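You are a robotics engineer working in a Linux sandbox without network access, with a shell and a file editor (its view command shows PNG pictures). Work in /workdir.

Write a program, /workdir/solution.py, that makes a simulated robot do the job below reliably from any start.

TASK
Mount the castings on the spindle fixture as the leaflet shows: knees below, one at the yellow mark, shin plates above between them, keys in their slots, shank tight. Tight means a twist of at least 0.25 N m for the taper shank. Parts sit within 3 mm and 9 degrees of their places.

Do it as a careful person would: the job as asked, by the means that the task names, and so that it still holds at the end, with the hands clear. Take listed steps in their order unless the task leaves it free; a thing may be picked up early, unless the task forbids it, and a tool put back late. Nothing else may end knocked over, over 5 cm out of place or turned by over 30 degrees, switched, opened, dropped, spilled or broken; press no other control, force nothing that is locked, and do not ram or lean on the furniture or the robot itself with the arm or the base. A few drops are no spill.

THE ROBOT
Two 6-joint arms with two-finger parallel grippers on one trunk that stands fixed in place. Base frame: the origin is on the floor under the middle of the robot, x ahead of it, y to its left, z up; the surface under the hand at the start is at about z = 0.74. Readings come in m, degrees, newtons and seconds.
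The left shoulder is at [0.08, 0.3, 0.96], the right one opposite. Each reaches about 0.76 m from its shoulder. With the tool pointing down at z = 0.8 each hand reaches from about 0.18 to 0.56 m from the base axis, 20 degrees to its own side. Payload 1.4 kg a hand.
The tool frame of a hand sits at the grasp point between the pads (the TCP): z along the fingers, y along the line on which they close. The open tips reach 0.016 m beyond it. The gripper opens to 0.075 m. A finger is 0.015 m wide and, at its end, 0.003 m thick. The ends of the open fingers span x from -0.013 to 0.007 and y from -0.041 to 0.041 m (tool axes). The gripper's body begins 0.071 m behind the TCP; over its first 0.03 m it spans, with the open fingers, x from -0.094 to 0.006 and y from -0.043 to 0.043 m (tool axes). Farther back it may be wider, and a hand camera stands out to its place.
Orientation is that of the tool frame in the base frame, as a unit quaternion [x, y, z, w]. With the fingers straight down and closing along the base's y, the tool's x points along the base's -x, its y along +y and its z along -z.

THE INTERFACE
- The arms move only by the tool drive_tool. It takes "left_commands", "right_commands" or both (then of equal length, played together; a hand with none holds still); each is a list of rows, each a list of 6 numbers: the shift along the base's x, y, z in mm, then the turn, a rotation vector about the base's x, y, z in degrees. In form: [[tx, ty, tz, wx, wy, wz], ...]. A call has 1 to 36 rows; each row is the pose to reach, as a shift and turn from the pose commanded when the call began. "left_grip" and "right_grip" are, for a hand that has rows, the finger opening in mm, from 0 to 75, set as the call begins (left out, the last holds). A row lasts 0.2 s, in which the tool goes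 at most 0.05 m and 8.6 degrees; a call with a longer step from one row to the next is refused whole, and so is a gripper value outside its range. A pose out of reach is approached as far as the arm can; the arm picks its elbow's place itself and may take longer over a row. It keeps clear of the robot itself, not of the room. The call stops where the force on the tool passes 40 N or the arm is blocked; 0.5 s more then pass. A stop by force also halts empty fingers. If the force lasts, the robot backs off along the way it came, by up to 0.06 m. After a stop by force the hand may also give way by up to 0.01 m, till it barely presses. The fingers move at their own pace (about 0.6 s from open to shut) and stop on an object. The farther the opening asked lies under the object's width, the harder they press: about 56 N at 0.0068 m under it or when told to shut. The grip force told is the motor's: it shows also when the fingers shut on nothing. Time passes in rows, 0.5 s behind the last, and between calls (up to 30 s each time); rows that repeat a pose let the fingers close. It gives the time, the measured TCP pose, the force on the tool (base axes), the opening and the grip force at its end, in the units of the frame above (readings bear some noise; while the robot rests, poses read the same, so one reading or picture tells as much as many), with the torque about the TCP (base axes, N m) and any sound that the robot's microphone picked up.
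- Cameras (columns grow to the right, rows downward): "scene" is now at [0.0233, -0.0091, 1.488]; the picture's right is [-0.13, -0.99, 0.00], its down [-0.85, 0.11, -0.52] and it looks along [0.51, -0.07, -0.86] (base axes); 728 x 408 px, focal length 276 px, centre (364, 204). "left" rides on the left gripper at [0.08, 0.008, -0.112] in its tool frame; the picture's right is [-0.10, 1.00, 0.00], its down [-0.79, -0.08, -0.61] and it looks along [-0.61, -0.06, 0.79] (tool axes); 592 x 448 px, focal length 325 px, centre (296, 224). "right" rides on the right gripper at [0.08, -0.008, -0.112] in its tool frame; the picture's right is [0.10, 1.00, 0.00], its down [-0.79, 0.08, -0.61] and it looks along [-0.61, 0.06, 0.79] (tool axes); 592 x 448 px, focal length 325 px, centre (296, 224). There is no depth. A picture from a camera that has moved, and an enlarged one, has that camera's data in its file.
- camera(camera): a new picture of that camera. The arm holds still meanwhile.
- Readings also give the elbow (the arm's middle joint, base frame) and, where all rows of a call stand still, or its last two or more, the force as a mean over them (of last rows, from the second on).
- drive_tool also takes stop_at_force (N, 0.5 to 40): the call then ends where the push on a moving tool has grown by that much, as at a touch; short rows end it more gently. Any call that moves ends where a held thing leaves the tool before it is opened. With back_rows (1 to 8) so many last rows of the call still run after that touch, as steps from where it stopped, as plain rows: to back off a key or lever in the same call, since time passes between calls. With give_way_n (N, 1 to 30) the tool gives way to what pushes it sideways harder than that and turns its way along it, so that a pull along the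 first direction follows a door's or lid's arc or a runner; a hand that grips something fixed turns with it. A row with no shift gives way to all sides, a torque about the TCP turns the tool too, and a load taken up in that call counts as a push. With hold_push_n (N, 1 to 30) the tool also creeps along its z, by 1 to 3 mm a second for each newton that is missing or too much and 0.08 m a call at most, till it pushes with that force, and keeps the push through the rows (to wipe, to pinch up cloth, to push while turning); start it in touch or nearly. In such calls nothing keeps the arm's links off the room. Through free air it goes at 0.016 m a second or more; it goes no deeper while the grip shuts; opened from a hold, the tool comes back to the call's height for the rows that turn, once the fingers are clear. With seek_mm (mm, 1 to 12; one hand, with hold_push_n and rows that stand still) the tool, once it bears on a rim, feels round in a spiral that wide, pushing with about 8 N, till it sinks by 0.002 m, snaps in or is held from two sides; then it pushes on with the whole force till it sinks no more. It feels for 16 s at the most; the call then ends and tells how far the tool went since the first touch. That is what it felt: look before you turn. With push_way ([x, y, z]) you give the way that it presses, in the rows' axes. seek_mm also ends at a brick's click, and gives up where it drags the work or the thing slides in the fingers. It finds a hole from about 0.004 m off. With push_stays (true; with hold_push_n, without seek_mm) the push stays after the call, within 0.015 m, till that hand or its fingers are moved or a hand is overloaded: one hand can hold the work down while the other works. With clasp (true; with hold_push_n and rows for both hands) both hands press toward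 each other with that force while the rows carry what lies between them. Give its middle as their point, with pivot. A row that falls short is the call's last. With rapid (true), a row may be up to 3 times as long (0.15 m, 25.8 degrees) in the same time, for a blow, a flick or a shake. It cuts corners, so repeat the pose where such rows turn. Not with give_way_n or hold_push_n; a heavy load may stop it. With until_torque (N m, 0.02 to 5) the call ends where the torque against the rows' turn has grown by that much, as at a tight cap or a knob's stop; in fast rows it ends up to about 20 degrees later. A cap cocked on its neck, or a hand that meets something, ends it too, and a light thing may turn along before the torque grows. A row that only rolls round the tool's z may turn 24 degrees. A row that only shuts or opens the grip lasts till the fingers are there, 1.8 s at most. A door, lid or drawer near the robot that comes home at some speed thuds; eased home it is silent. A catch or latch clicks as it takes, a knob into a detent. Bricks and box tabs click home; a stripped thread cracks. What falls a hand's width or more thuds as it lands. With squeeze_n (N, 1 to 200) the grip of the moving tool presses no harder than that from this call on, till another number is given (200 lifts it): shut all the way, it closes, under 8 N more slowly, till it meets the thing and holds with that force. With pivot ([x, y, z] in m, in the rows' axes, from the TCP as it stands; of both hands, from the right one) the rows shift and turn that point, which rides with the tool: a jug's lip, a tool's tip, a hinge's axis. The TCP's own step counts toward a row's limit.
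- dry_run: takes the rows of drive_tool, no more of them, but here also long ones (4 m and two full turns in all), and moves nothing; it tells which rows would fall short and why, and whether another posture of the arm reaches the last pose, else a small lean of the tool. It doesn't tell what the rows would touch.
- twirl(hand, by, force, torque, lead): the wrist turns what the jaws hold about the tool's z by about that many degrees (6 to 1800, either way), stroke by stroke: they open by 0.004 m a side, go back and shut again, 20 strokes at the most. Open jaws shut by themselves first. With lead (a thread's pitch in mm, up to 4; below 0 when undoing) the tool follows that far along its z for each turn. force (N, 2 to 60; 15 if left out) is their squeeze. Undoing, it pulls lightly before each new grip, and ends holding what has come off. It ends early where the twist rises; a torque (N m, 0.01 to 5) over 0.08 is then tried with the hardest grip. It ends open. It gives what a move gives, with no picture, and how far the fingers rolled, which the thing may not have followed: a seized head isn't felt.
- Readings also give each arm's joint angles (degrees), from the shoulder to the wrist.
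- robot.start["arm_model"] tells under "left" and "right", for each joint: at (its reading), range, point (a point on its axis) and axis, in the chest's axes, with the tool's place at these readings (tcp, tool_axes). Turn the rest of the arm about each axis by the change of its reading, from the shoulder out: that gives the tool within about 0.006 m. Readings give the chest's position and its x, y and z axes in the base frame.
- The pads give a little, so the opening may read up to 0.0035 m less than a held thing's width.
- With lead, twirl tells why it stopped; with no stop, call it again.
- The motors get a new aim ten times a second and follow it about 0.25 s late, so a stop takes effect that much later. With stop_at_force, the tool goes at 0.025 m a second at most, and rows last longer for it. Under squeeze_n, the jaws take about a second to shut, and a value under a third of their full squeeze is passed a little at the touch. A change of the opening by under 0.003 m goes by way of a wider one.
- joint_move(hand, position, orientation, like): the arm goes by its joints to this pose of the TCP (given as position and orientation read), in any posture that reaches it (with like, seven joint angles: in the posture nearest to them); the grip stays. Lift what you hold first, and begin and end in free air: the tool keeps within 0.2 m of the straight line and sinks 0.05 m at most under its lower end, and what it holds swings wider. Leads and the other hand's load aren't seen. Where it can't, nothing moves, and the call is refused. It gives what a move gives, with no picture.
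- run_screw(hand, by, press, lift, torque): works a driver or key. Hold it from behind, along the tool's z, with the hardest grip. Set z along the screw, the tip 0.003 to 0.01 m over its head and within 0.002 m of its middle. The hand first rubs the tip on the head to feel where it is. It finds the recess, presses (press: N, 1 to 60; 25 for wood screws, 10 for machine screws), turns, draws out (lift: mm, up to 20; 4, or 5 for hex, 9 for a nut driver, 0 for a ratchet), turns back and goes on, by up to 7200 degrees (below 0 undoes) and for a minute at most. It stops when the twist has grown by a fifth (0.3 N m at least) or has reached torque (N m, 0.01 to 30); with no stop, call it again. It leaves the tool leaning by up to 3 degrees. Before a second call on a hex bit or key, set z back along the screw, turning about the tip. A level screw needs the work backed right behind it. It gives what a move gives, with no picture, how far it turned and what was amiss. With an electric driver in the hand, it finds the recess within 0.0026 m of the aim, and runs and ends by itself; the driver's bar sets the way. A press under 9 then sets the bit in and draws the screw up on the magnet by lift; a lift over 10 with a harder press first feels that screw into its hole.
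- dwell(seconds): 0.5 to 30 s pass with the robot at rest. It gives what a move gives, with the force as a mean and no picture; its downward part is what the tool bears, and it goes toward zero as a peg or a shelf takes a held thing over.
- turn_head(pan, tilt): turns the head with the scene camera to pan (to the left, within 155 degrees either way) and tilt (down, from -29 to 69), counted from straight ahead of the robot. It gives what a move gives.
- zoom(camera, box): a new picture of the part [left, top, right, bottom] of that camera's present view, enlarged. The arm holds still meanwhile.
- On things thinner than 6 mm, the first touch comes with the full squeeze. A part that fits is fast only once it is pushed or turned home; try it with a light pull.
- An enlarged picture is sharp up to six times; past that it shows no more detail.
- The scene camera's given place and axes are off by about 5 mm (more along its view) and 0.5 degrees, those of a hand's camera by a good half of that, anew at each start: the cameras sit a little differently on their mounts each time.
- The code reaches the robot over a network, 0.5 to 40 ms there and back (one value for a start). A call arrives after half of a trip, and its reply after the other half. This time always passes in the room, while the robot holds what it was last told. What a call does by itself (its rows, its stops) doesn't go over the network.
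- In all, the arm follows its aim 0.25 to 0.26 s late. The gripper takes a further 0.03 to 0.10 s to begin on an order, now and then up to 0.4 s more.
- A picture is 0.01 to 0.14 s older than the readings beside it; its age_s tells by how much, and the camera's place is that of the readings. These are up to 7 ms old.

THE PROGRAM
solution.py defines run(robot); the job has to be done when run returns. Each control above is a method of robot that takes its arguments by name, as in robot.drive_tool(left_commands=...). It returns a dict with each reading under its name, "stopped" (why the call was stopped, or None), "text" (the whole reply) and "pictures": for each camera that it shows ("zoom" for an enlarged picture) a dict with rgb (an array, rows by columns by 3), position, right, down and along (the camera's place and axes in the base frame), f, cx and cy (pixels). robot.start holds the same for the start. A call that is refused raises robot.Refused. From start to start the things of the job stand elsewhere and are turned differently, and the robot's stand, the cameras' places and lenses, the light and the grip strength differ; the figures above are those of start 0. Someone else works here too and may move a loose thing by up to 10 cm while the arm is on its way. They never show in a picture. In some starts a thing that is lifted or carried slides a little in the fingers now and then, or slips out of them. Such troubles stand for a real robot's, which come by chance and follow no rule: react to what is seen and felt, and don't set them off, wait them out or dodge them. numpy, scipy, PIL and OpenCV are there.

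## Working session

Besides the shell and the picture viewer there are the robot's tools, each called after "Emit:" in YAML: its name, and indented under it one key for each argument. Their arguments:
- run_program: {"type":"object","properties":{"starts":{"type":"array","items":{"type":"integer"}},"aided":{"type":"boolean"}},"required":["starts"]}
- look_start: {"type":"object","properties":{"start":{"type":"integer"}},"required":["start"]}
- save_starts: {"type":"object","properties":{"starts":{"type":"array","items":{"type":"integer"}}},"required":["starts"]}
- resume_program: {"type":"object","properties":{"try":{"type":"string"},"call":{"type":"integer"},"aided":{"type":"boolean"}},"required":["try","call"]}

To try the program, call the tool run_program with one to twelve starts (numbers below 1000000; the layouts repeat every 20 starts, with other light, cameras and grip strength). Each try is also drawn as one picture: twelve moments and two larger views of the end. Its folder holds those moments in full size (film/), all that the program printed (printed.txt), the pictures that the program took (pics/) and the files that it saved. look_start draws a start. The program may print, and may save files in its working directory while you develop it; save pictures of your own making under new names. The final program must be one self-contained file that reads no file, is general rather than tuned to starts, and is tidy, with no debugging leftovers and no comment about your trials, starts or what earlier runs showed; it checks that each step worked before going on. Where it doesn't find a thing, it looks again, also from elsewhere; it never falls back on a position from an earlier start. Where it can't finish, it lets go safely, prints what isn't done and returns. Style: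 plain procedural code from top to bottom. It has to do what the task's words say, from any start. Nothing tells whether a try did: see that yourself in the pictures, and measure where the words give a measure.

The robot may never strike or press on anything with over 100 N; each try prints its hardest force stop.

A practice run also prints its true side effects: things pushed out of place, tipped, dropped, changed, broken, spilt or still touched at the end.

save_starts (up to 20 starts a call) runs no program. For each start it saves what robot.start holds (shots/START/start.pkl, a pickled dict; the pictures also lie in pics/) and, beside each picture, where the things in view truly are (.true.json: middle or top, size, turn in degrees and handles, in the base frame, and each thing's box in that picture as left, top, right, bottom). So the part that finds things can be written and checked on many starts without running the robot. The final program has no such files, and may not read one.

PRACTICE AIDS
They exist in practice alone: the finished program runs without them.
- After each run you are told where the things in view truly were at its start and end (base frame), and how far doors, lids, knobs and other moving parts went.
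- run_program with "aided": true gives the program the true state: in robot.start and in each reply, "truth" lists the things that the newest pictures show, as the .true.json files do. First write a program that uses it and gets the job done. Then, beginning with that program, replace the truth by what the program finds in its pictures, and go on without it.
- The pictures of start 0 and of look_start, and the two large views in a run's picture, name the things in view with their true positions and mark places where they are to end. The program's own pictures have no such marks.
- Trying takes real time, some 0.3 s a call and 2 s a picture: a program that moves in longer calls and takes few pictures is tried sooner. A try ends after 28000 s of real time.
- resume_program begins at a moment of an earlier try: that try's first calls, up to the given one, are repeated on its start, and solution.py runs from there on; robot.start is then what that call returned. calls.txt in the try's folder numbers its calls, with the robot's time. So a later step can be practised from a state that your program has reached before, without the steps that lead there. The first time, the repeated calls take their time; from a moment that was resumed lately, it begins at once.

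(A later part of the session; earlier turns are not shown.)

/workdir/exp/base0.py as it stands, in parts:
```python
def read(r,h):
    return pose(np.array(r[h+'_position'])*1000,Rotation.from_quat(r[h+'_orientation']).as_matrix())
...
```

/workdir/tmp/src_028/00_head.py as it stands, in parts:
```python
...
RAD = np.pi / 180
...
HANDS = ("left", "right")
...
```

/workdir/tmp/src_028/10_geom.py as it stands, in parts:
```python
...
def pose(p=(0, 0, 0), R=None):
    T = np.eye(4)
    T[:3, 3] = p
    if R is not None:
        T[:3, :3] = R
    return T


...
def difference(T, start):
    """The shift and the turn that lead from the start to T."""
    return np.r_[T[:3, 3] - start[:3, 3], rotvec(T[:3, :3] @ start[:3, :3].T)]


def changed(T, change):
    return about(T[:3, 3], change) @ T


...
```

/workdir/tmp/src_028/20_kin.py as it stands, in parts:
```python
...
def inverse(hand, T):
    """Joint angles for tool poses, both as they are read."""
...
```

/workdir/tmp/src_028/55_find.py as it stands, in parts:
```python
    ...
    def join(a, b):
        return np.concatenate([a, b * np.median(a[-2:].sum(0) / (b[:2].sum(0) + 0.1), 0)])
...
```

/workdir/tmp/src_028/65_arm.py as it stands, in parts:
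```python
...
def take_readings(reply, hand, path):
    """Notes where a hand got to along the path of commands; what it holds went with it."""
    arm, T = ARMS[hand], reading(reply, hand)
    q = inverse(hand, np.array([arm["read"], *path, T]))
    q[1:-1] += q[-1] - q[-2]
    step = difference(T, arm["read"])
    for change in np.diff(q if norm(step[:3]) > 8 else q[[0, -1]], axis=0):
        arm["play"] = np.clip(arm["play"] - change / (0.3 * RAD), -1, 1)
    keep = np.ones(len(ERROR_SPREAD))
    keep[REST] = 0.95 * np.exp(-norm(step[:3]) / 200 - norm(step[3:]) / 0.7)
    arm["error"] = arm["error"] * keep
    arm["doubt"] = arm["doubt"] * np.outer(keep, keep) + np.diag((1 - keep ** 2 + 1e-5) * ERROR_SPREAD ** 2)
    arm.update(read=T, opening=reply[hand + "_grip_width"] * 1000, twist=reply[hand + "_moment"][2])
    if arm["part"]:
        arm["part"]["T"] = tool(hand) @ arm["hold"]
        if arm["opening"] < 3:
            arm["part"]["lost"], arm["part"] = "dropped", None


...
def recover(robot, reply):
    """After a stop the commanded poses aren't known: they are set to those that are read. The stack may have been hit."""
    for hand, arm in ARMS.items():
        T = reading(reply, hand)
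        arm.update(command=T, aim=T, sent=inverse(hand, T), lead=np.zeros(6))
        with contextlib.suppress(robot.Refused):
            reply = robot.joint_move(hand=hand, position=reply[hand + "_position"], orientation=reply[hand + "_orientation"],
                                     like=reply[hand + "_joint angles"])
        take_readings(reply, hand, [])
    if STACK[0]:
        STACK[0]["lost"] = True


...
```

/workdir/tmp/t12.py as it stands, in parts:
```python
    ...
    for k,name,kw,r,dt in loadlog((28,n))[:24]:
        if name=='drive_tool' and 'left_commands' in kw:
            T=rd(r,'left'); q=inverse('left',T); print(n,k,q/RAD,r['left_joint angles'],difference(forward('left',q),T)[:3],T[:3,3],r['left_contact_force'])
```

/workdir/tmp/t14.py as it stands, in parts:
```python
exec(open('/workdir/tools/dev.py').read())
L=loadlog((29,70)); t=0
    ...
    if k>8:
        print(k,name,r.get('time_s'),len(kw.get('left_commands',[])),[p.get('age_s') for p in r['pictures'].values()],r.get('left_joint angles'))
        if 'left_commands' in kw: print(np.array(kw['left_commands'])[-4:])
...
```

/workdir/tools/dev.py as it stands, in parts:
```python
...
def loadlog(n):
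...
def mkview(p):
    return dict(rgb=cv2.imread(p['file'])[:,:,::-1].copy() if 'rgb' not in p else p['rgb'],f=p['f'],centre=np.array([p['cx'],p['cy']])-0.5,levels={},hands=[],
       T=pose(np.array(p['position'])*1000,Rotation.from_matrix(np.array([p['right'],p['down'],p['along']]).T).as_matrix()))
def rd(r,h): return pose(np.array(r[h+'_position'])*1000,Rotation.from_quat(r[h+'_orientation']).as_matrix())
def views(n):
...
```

View /workdir/tmp/a.png

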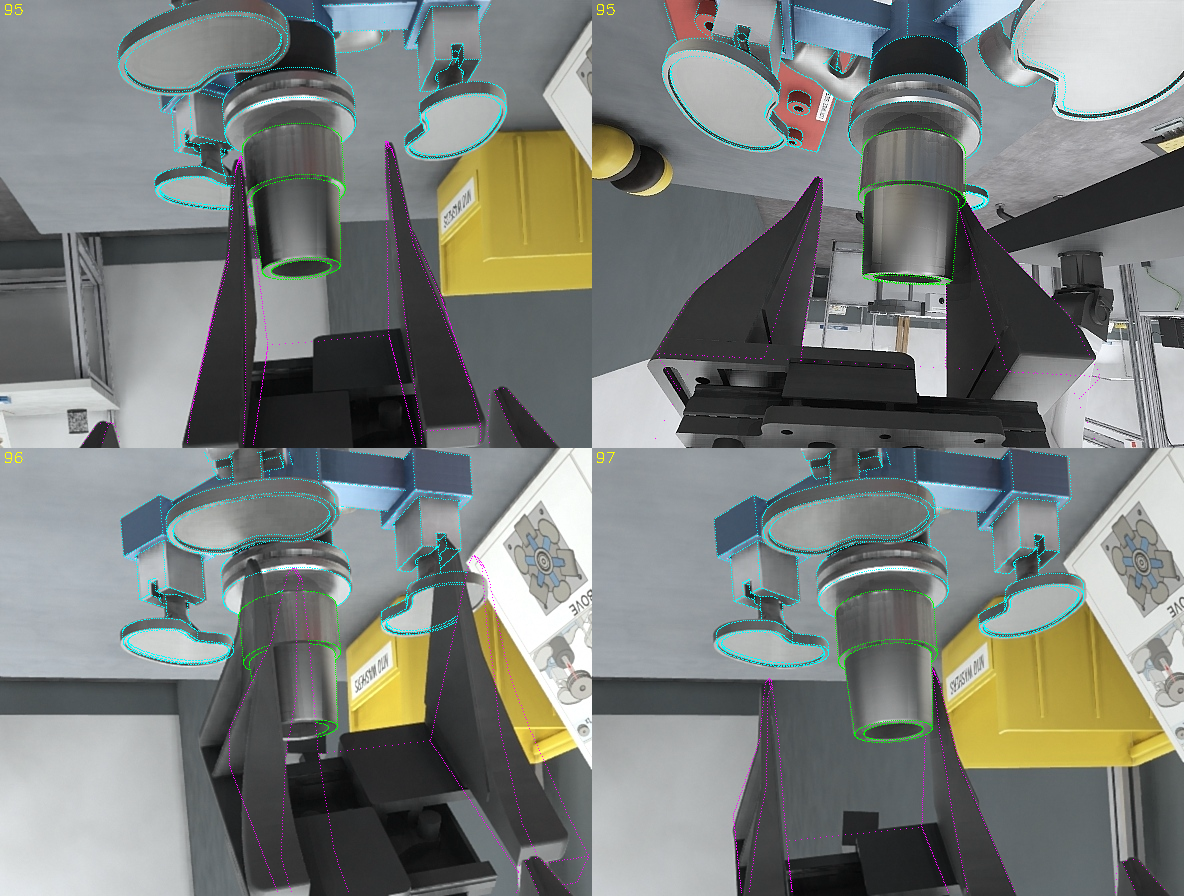

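View /workdir/runs/028_start69/film.png

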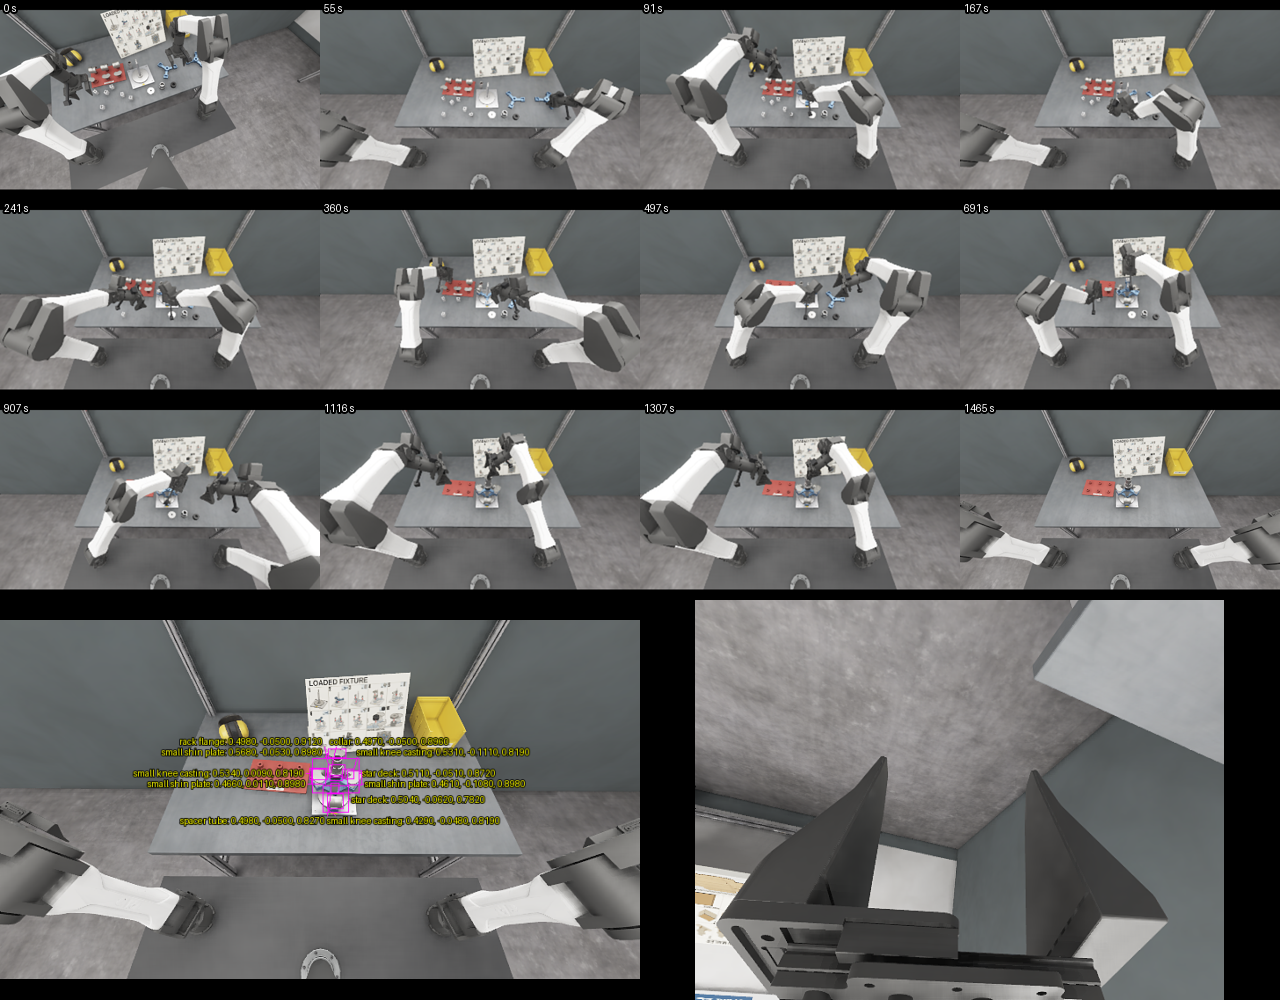

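```bash
cd /workdir && cat > tools/q.py <<'E'
# q.py RUN START from to: commanded joints, and read - commanded
exec(open('/workdir/tools/dev.py').read())
np.set_printoptions(precision=1)
def track(run,s):
    L=loadlog((run,s)); C={h:rd(L[0][3],h) for h in HANDS}
    for n,name,kw,o,dt in L:
        if name=='joint_move': C[kw['hand']]=pose(np.array(kw['position'])*1000,Rotation.from_quat(kw['orientation']).as_matrix())
        if name=='drive_tool':
            h='left' if 'left_commands' in kw else 'right'
            path=[changed(C[h],np.array(r)*(1,1,1,RAD,RAD,RAD)) for r in kw[h+'_commands']]; C[h]=path[-1]
            yield n,h,inverse(h,np.array(path))/RAD,np.delete(o[h+'_joint angles'],2),o,difference(rd(o,h),C[h])[:3]
if len(sys.argv)>4:
    run,s,a,b=map(int,sys.argv[1:5]); t=0
    for n,h,q,r,o,d in track(run,s):
        if a<=n<=b: print(n,h[0],len(q),'%.1fs'%(o['time_s']-t),*[' '.join(str(x).split()) for x in (q[-1].round(),r-q[-1],d.round(),np.round(o[h+'_contact_force']),np.array(o[h+'_moment']))],round(o[h+'_grip_width']*1000),'STOP' if o['stopped'] else '',*[l[:250] for l in o['text'].split('\n') if 'reach' in l])
        t=o['time_s']
E
timeout 60 python3 tools/q.py 28 69 571 597;  timeout 60 python3 tools/q.py 28 69 652 680; echo; timeout 60 python3 tools/q.py 28 61 553 580; timeout 60 python3 tools/q.py 28 69 226 226
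```

```text
571 r 4 1.3s [32. 24. 84. 27. 93. 0.] [-0.1 0.6 -0. 2.5 -0.3 -0.2] [ -7. -5. -11.] [1. 1. 1.] [-0. 0.1 0. ] 38 
572 r 3 1.1s [32. 24. 85. 26. 94. 0.] [-0.1 0.2 -0.3 2.8 -0.3 -0.3] [-7. -5. -7.] [1. 1. 3.] [0. 0. 0.] 38 
573 r 26 6.0s [32. 25. 85. 29. 93. -0.] [-0.2 0.7 0.5 -0.4 0.1 0.3] [ 0. -1. -8.] [ 4. 4. -0.] [-0. -0.1 -0.2] 38 
574 r 13 3.3s [ 24. 53. 37. 81. 55. -86.] [-0. -3.7 2.5 -6.1 -0.4 3.7] [13. 7. 24.] [-28. -8. -3.] [ 0.7 -2.3 0.1] 39 
575 r 22 0.7s [ 39. 51. 41. 77. 126. 77.] [ -15.6 -1.2 0.8 -2. -70.3 -157.9] [ 17. -11. 7.] [-7. -3. -3.] [ 0.6 -1.3 -0. ] 39 STOP
578 r 3 2.7s [ 24. 49. 41. 75. 55. -81.] [ 0. 0.5 1.1 0.1 1. -0.1] [ -2. -3. -11.] [-16. -7. -6.] [ 1.1 -3. 0.2] 39 
579 r 2 0.9s [ 24. 50. 41. 76. 56. -81.] [ 0.2 0.1 0.2 -0.4 0.1 0. ] [-0. 1. -1.] [-8. -2. -3.] [ 0.1 -0.1 0.1] 54 
580 r 6 1.4s [ 24. 56. 21. 87. 56. -81.] [ 1. -3.9 15.3 -13.4 -1.3 4.8] [ 3. 17. -29.] [9. 5. 1.] [ 0.1 -0.1 0. ] 54 STOP
585 r 13 7.7s [32. 18. 90. 21. 92. -2.] [-0.2 -0.4 -0.2 0.6 -0.4 -0.3] [-1. -1. 3.] [1. 0. 2.] [-0.1 0.1 0. ] 68 
586 l 4 1.5s [ 4. 3. 91. 56. 42. -51.] [ 0.2 0.3 -0.1 -0.2 -0.2 0.1] [ 1. -2. -1.] [6. 1. 4.] [0.1 0.1 0. ] 75 
587 r 18 4.1s [ 21. 53. 38. 81. 45. -92.] [ 0.1 -1.6 1.5 -7.2 0. 0.5] [21. 8. 11.] [-14. -3. -5.] [ 0.3 -0.7 0. ] 68 
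588 r 6 1.0s [ 20. 52. 41. 83. 46. -92.] [ 0.3 1.6 0.9 -9.5 -0.2 5.6] [ 26. 12. -14.] [ 8. 2. -1.] [ 0.4 -0.9 0.1] 68 STOP
591 r 7 3.2s [ 20. 57. 29. 87. 46. -96.] [ 0.6 -3.9 12. -13.2 0.3 11.9] [ 6. 7. -18.] [6. 1. 2.] [-0.1 -0. -0.1] 70 STOP
594 r 10 3.3s [ 20. 59. 25. 87. 46. -97.] [ 1. -5. 15.7 -13.3 1.1 13. ] [ -4. 6. -28.] [8. 2. 4.] [-0.1 -0.1 -0.1] 72 STOP
597 r 1 4.0s [ 21. 54. 41. 74. 47. -84.] [ 2.7 16.9 -26. 7.4 -0.9 22.8] [ -1. 34. -28.] [-8. -2. -3.] [ 1.4 -4.4 -0.6] 67 STOP
652 r 26 6.0s [ 20. 59. 25. 87. 47. -97.] [ -0.9 -9.7 4.4 -17.6 -4.9 11.1] [35. 16. 93.] [-26. -7. -8.] [ 0.3 -1.7 -0. ] 70 STOP
655 r 28 7.7s [ 21. 56. 39. 86. 48. -96.] [ -0.5 -4.6 -3. -12.5 -6. -0.8] [49. 29. 73.] [ 4. 2. 12.] [-0.3 0.7 -0.1] 70 
656 r 2 1.0s [ 21. 51. 44. 81. 48. -92.] [ -0.6 -3.2 -3.5 -10.7 -5. -1.8] [45. 25. 62.] [11. 2. 11.] [-0. 0.5 0.1] 70 
657 r 2 1.0s [ 21. 50. 46. 79. 48. -91.] [ -0.5 -3.3 -2.7 -11. -4.6 -1.8] [44. 24. 60.] [5. 2. 9.] [-0.1 0.5 0. ] 70 
658 r 1 5.5s [ 21. 50. 46. 79. 48. -91.] [-0.5 -3.2 -2.3 -4.9 -4. -0.7] [23. 15. 48.] [ 3. 0. 11.] [-0.2 0.4 0. ] 11 
659 r 2 1.5s [ 21. 50. 46. 79. 48. -91.] [ -0.5 -3.3 -2.6 -10.3 -4.4 -1.5] [41. 23. 59.] [-0. 0. 7.] [-0.1 0.3 0. ] 67 
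661 r 2 1.1s [ 21. 50. 46. 80. 47. -91.] [ -0.5 -3.7 -2.2 -10.8 -4.2 -1.4] [42. 23. 59.] [12. 3. 11.] [-0.3 0.5 0.1] 67 
662 r 2 1.1s [ 21. 50. 46. 79. 47. -91.] [ -0.4 -3.2 -2.7 -10.1 -4.2 -1.6] [41. 23. 58.] [-4. -1. 4.] [-0.1 0.3 0. ] 67 
663 r 2 0.9s [ 21. 50. 47. 79. 47. -91.] [-0.5 -3.1 -3.2 -9.8 -4.2 -1.8] [41. 23. 58.] [-0. 1. 8.] [-0.1 0.3 0. ] 67 
664 r 2 0.9s [ 21. 50. 47. 78. 47. -90.] [ -0.4 -3.1 -3.1 -10. -4.2 -1.5] [42. 22. 58.] [6. 2. 9.] [-0.2 0.4 0. ] 67 
665 r 1 5.6s [ 21. 50. 47. 78. 47. -90.] [-0.4 -2.9 -2.9 -4.5 -3.8 -1.1] [23. 14. 47.] [-0. 0. 8.] [-0.2 0.3 -0. ] 11 
666 r 2 1.4s [ 21. 50. 47. 78. 48. -91.] [ -0.4 -3.8 -2.2 -10.7 -4. -1.1] [42. 23. 60.] [4. 1. 9.] [-0.2 0.3 0.1] 67 
668 r 2 1.1s [ 21. 50. 47. 78. 48. -91.] [ -0.5 -3.6 -2.2 -10.7 -4.1 -1.2] [42. 23. 58.] [2. 1. 8.] [-0.1 0.4 0. ] 67 
669 r 2 1.0s [ 21. 51. 46. 79. 48. -91.] [ -0.5 -4.1 -2.2 -10.8 -4.2 -0.9] [42. 23. 62.] [-2. 0. 8.] [-0.1 0.4 -0. ] 67 
670 r 2 0.9s [ 21. 51. 46. 79. 48. -91.] [ -0.5 -4.1 -3.1 -10.3 -4.2 -1.1] [44. 23. 66.] [-1. 0. 8.] [-0.2 0.5 -0. ] 67 
671 r 2 0.9s [ 21. 51. 46. 79. 47. -91.] [ -0.4 -4.1 -3.1 -10.3 -4.2 -1.1] [44. 24. 66.] [0. 1. 9.] [-0.2 0.4 -0. ] 67 
672 r 1 5.6s [ 21. 51. 46. 79. 47. -91.] [-0.6 -3.7 -3.1 -4.6 -4.4 -0.6] [25. 15. 56.] [ 2. 1. 12.] [-0.3 0.4 -0. ] 11 
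673 r 2 1.4s [ 20. 51. 46. 79. 47. -91.] [ -0.4 -3.6 -4. -10.1 -4.3 -1.2] [45. 25. 67.] [ 1. 0. 10.] [-0.2 0.5 0. ] 67 
675 r 2 1.1s [ 21. 51. 46. 79. 47. -91.] [ -0.5 -3.6 -3.6 -10.4 -4.5 -1.4] [45. 24. 65.] [ 6. 1. 10.] [-0.2 0.6 0. ] 67 
676 r 2 1.0s [ 20. 50. 47. 79. 47. -90.] [ -0.5 -3.2 -2.8 -10.6 -4.4 -1.5] [43. 24. 58.] [ 6. 2. 10.] [-0.1 0.5 0. ] 67 
677 r 2 0.9s [ 20. 50. 47. 79. 47. -91.] [ -0.4 -3.3 -2.4 -11. -4.4 -1.2] [43. 24. 57.] [1. 1. 9.] [-0.1 0.4 0.1] 67 
678 r 2 0.9s [ 21. 50. 46. 79. 47. -91.] [ -0.5 -3.4 -2.7 -10.8 -4.6 -1.2] [43. 24. 60.] [-2. 1. 6.] [-0.1 0.3 -0. ] 67 
679 r 1 1.2s [ 21. 50. 46. 79. 47. -91.] [-0.5 -3.5 -2. -5.2 -4.3 -0.6] [23. 15. 49.] [-3. 0. 6.] [-0.1 0.4 0. ] 10 
680 r 2 1.4s [ 20. 51. 46. 79. 48. -91.] [ -0.4 -4.5 -2.1 -10.7 -4.7 -1.1] [41. 24. 65.] [1. 0. 8.] [-0.2 0.4 0.1] 67 

553 l 24 5.4s [30. 26. 82. 33. 89. 2.] [-0.1 0.7 0.6 -0.2 -0.5 -0.7] [ -2. 1. -10.] [ 3. -1. -2.] [-0.1 -0.2 -0.1] 38 
554 l 13 3.4s [ 38. 53. 37. 82. 124. 82.] [-0.6 -1.1 1.4 -2. -1. -3.2] [2. 2. 3.] [-10. 12. -4.] [-0.7 -0.6 -0.8] 39 
555 l 21 4.8s [ 22. 51. 42. 77. 54. -73.] [ 0.1 -1. 1. -1. 0.5 0.1] [1. 0. 3.] [-5. 2. -1.] [-0.1 -0.2 0.1] 39 
556 l 2 0.9s [ 22. 50. 42. 76. 54. -74.] [ 0.2 0.6 0.5 0.6 0.7 -0. ] [-4. 2. -9.] [-3. 1. -3.] [-0.1 -0.3 0. ] 39 
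557 l 2 0.9s [ 22. 50. 42. 77. 55. -74.] [ 0.1 -0.4 0.3 -0.2 -0.2 -0. ] [-1. -1. 2.] [ 5. -1. 2.] [-0. 0. -0.] 53 
558 l 6 2.0s [ 22. 57. 21. 87. 55. -74.] [ 0.9 -1.8 6.4 -6. -2.3 5.3] [ -3. -16. -8.] [-2. -1. -4.] [-0.3 -0.5 0. ] 56 STOP
563 l 12 6.9s [30. 19. 89. 24. 89. 3.] [-0.2 -0.4 -0.3 0.3 -0.5 -0.3] [1. 1. 5.] [0. 1. 1.] [ 0.1 0.1 -0. ] 68 
564 r 4 1.4s [ 6. 1. 93. 53. 45. -49.] [ 0.2 0.3 -0. -0.1 -0.2 -0.1] [ 0. 2. -1.] [ 3. -0. 3.] [0. 0.1 0.1] 75 
565 l 18 4.1s [ 41. 51. 42. 79. 134. 86.] [-0.1 -1. 1.5 -1.1 -0.2 -0.5] [ 0. -0. 2.] [-7. 9. -3.] [ 0. 0. -0.1] 68 
566 l 1 1.5s [ 41. 51. 42. 79. 134. 86.] [-0.1 -0.3 0.2 0.2 0. -0.1] [0. 1. 2.] [ 2. -2. 1.] [-0.1 0. 0. ] 39 
567 l 3 1.1s [ 40. 41. 62. 61. 131. 71.] [ 0.1 -0.3 -0.8 -0.4 1.9 0.7] [ 6. 0. 10.] [ 8. -7. 5.] [0.1 0. 0.1] 39 
568 l 4 1.3s [ 38. 32. 79. 42. 125. 51.] [ 0.3 -0.2 -1. -1. 1.6 0.9] [ 7. -4. 11.] [ 2. -2. 3.] [-0.1 -0. 0.1] 39 
569 l 4 1.3s [ 36. 25. 90. 28. 116. 34.] [ 0.2 -0.6 -0.6 -2.1 0.8 0.2] [ 8. -6. 13.] [ 6. -6. 4.] [0.1 0.2 0.1] 39 
570 l 4 1.3s [ 34. 22. 97. 20. 105. 20.] [ 0.3 -0.2 -1.1 -1.9 0.6 0.5] [ 9. -7. 14.] [ 2. -2. 2.] [-0.1 -0.1 0.1] 39 
571 l 4 1.3s [30. 20. 99. 17. 93. 6.] [ 0.2 -0.2 -1.1 -2.1 0.1 0.2] [ 9. -8. 14.] [ 1. -2. 4.] [ 0. 0. -0.] 39 
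572 l 4 1.4s [27. 21. 98. 18. 80. -7.] [ 0.2 -1.3 -0.6 -2.5 0.1 0.5] [ 9. -7. 20.] [ 4. -3. 5.] [0.2 0.2 0.1] 39 
573 l 4 1.3s [ 24. 24. 94. 23. 68. -20.] [ 0.3 -1.3 -0.6 -2. -0.1 0.3] [ 8. -7. 19.] [-4. 1. 1.] [-0.1 -0.1 0.1] 39 
574 l 4 1.3s [ 22. 29. 86. 33. 58. -36.] [ 0.3 -1.5 0. -2.3 -0.5 0.3] [ 6. -7. 17.] [-4. 0. 2.] [ 0.1 -0.1 0.1] 39 
575 l 4 1.3s [ 20. 36. 73. 49. 50. -54.] [ 0.3 -1.5 -0.1 -1.5 -0.8 0.2] [ 4. -6. 15.] [-11. 1. -0.] [-0. -0.2 0.1] 39 
576 l 4 1.3s [ 19. 48. 52. 71. 46. -75.] [ 0.3 -1.9 0.7 -1.4 -0.8 0.4] [ 1. -6. 15.] [ 2. -2. 3.] [0.1 0.3 0. ] 39 
577 l 2 0.9s [ 19. 54. 41. 81. 45. -82.] [ 0.2 -1.8 0.6 -1.2 -1. 0.5] [ 0. -5. 14.] [-13. 1. 0.] [ 0.1 -0. 0.1] 39 
578 l 2 0.9s [ 19. 53. 40. 81. 44. -82.] [ 0.2 -0.1 0.5 -0.3 0. 0.2] [-1. -2. -2.] [11. -2. 2.] [0. 0.1 0. ] 68 
580 l 22 5.4s [ 40. 51. 43. 78. 134. 86.] [-0.1 -0.7 0.9 -0.7 -0.3 -0.1] [-0. 1. 1.] [-8. 11. -4.] [-0.1 0.1 -0.1] 68 
226 l 21 3.2s [ 22. 58. 52. 31. 104. 18.] [ 50.4 -49.7 42.2 17.1 32.6 35.5] [-365. -139. 168.] [-0. 1. -1.] [-0. -0. 0.] 67  left hand out of reach, approached as far as the arm can: row 3 (row 3: the arm would meet the other arm; short by 0.018 m and 2.0 degrees)
```

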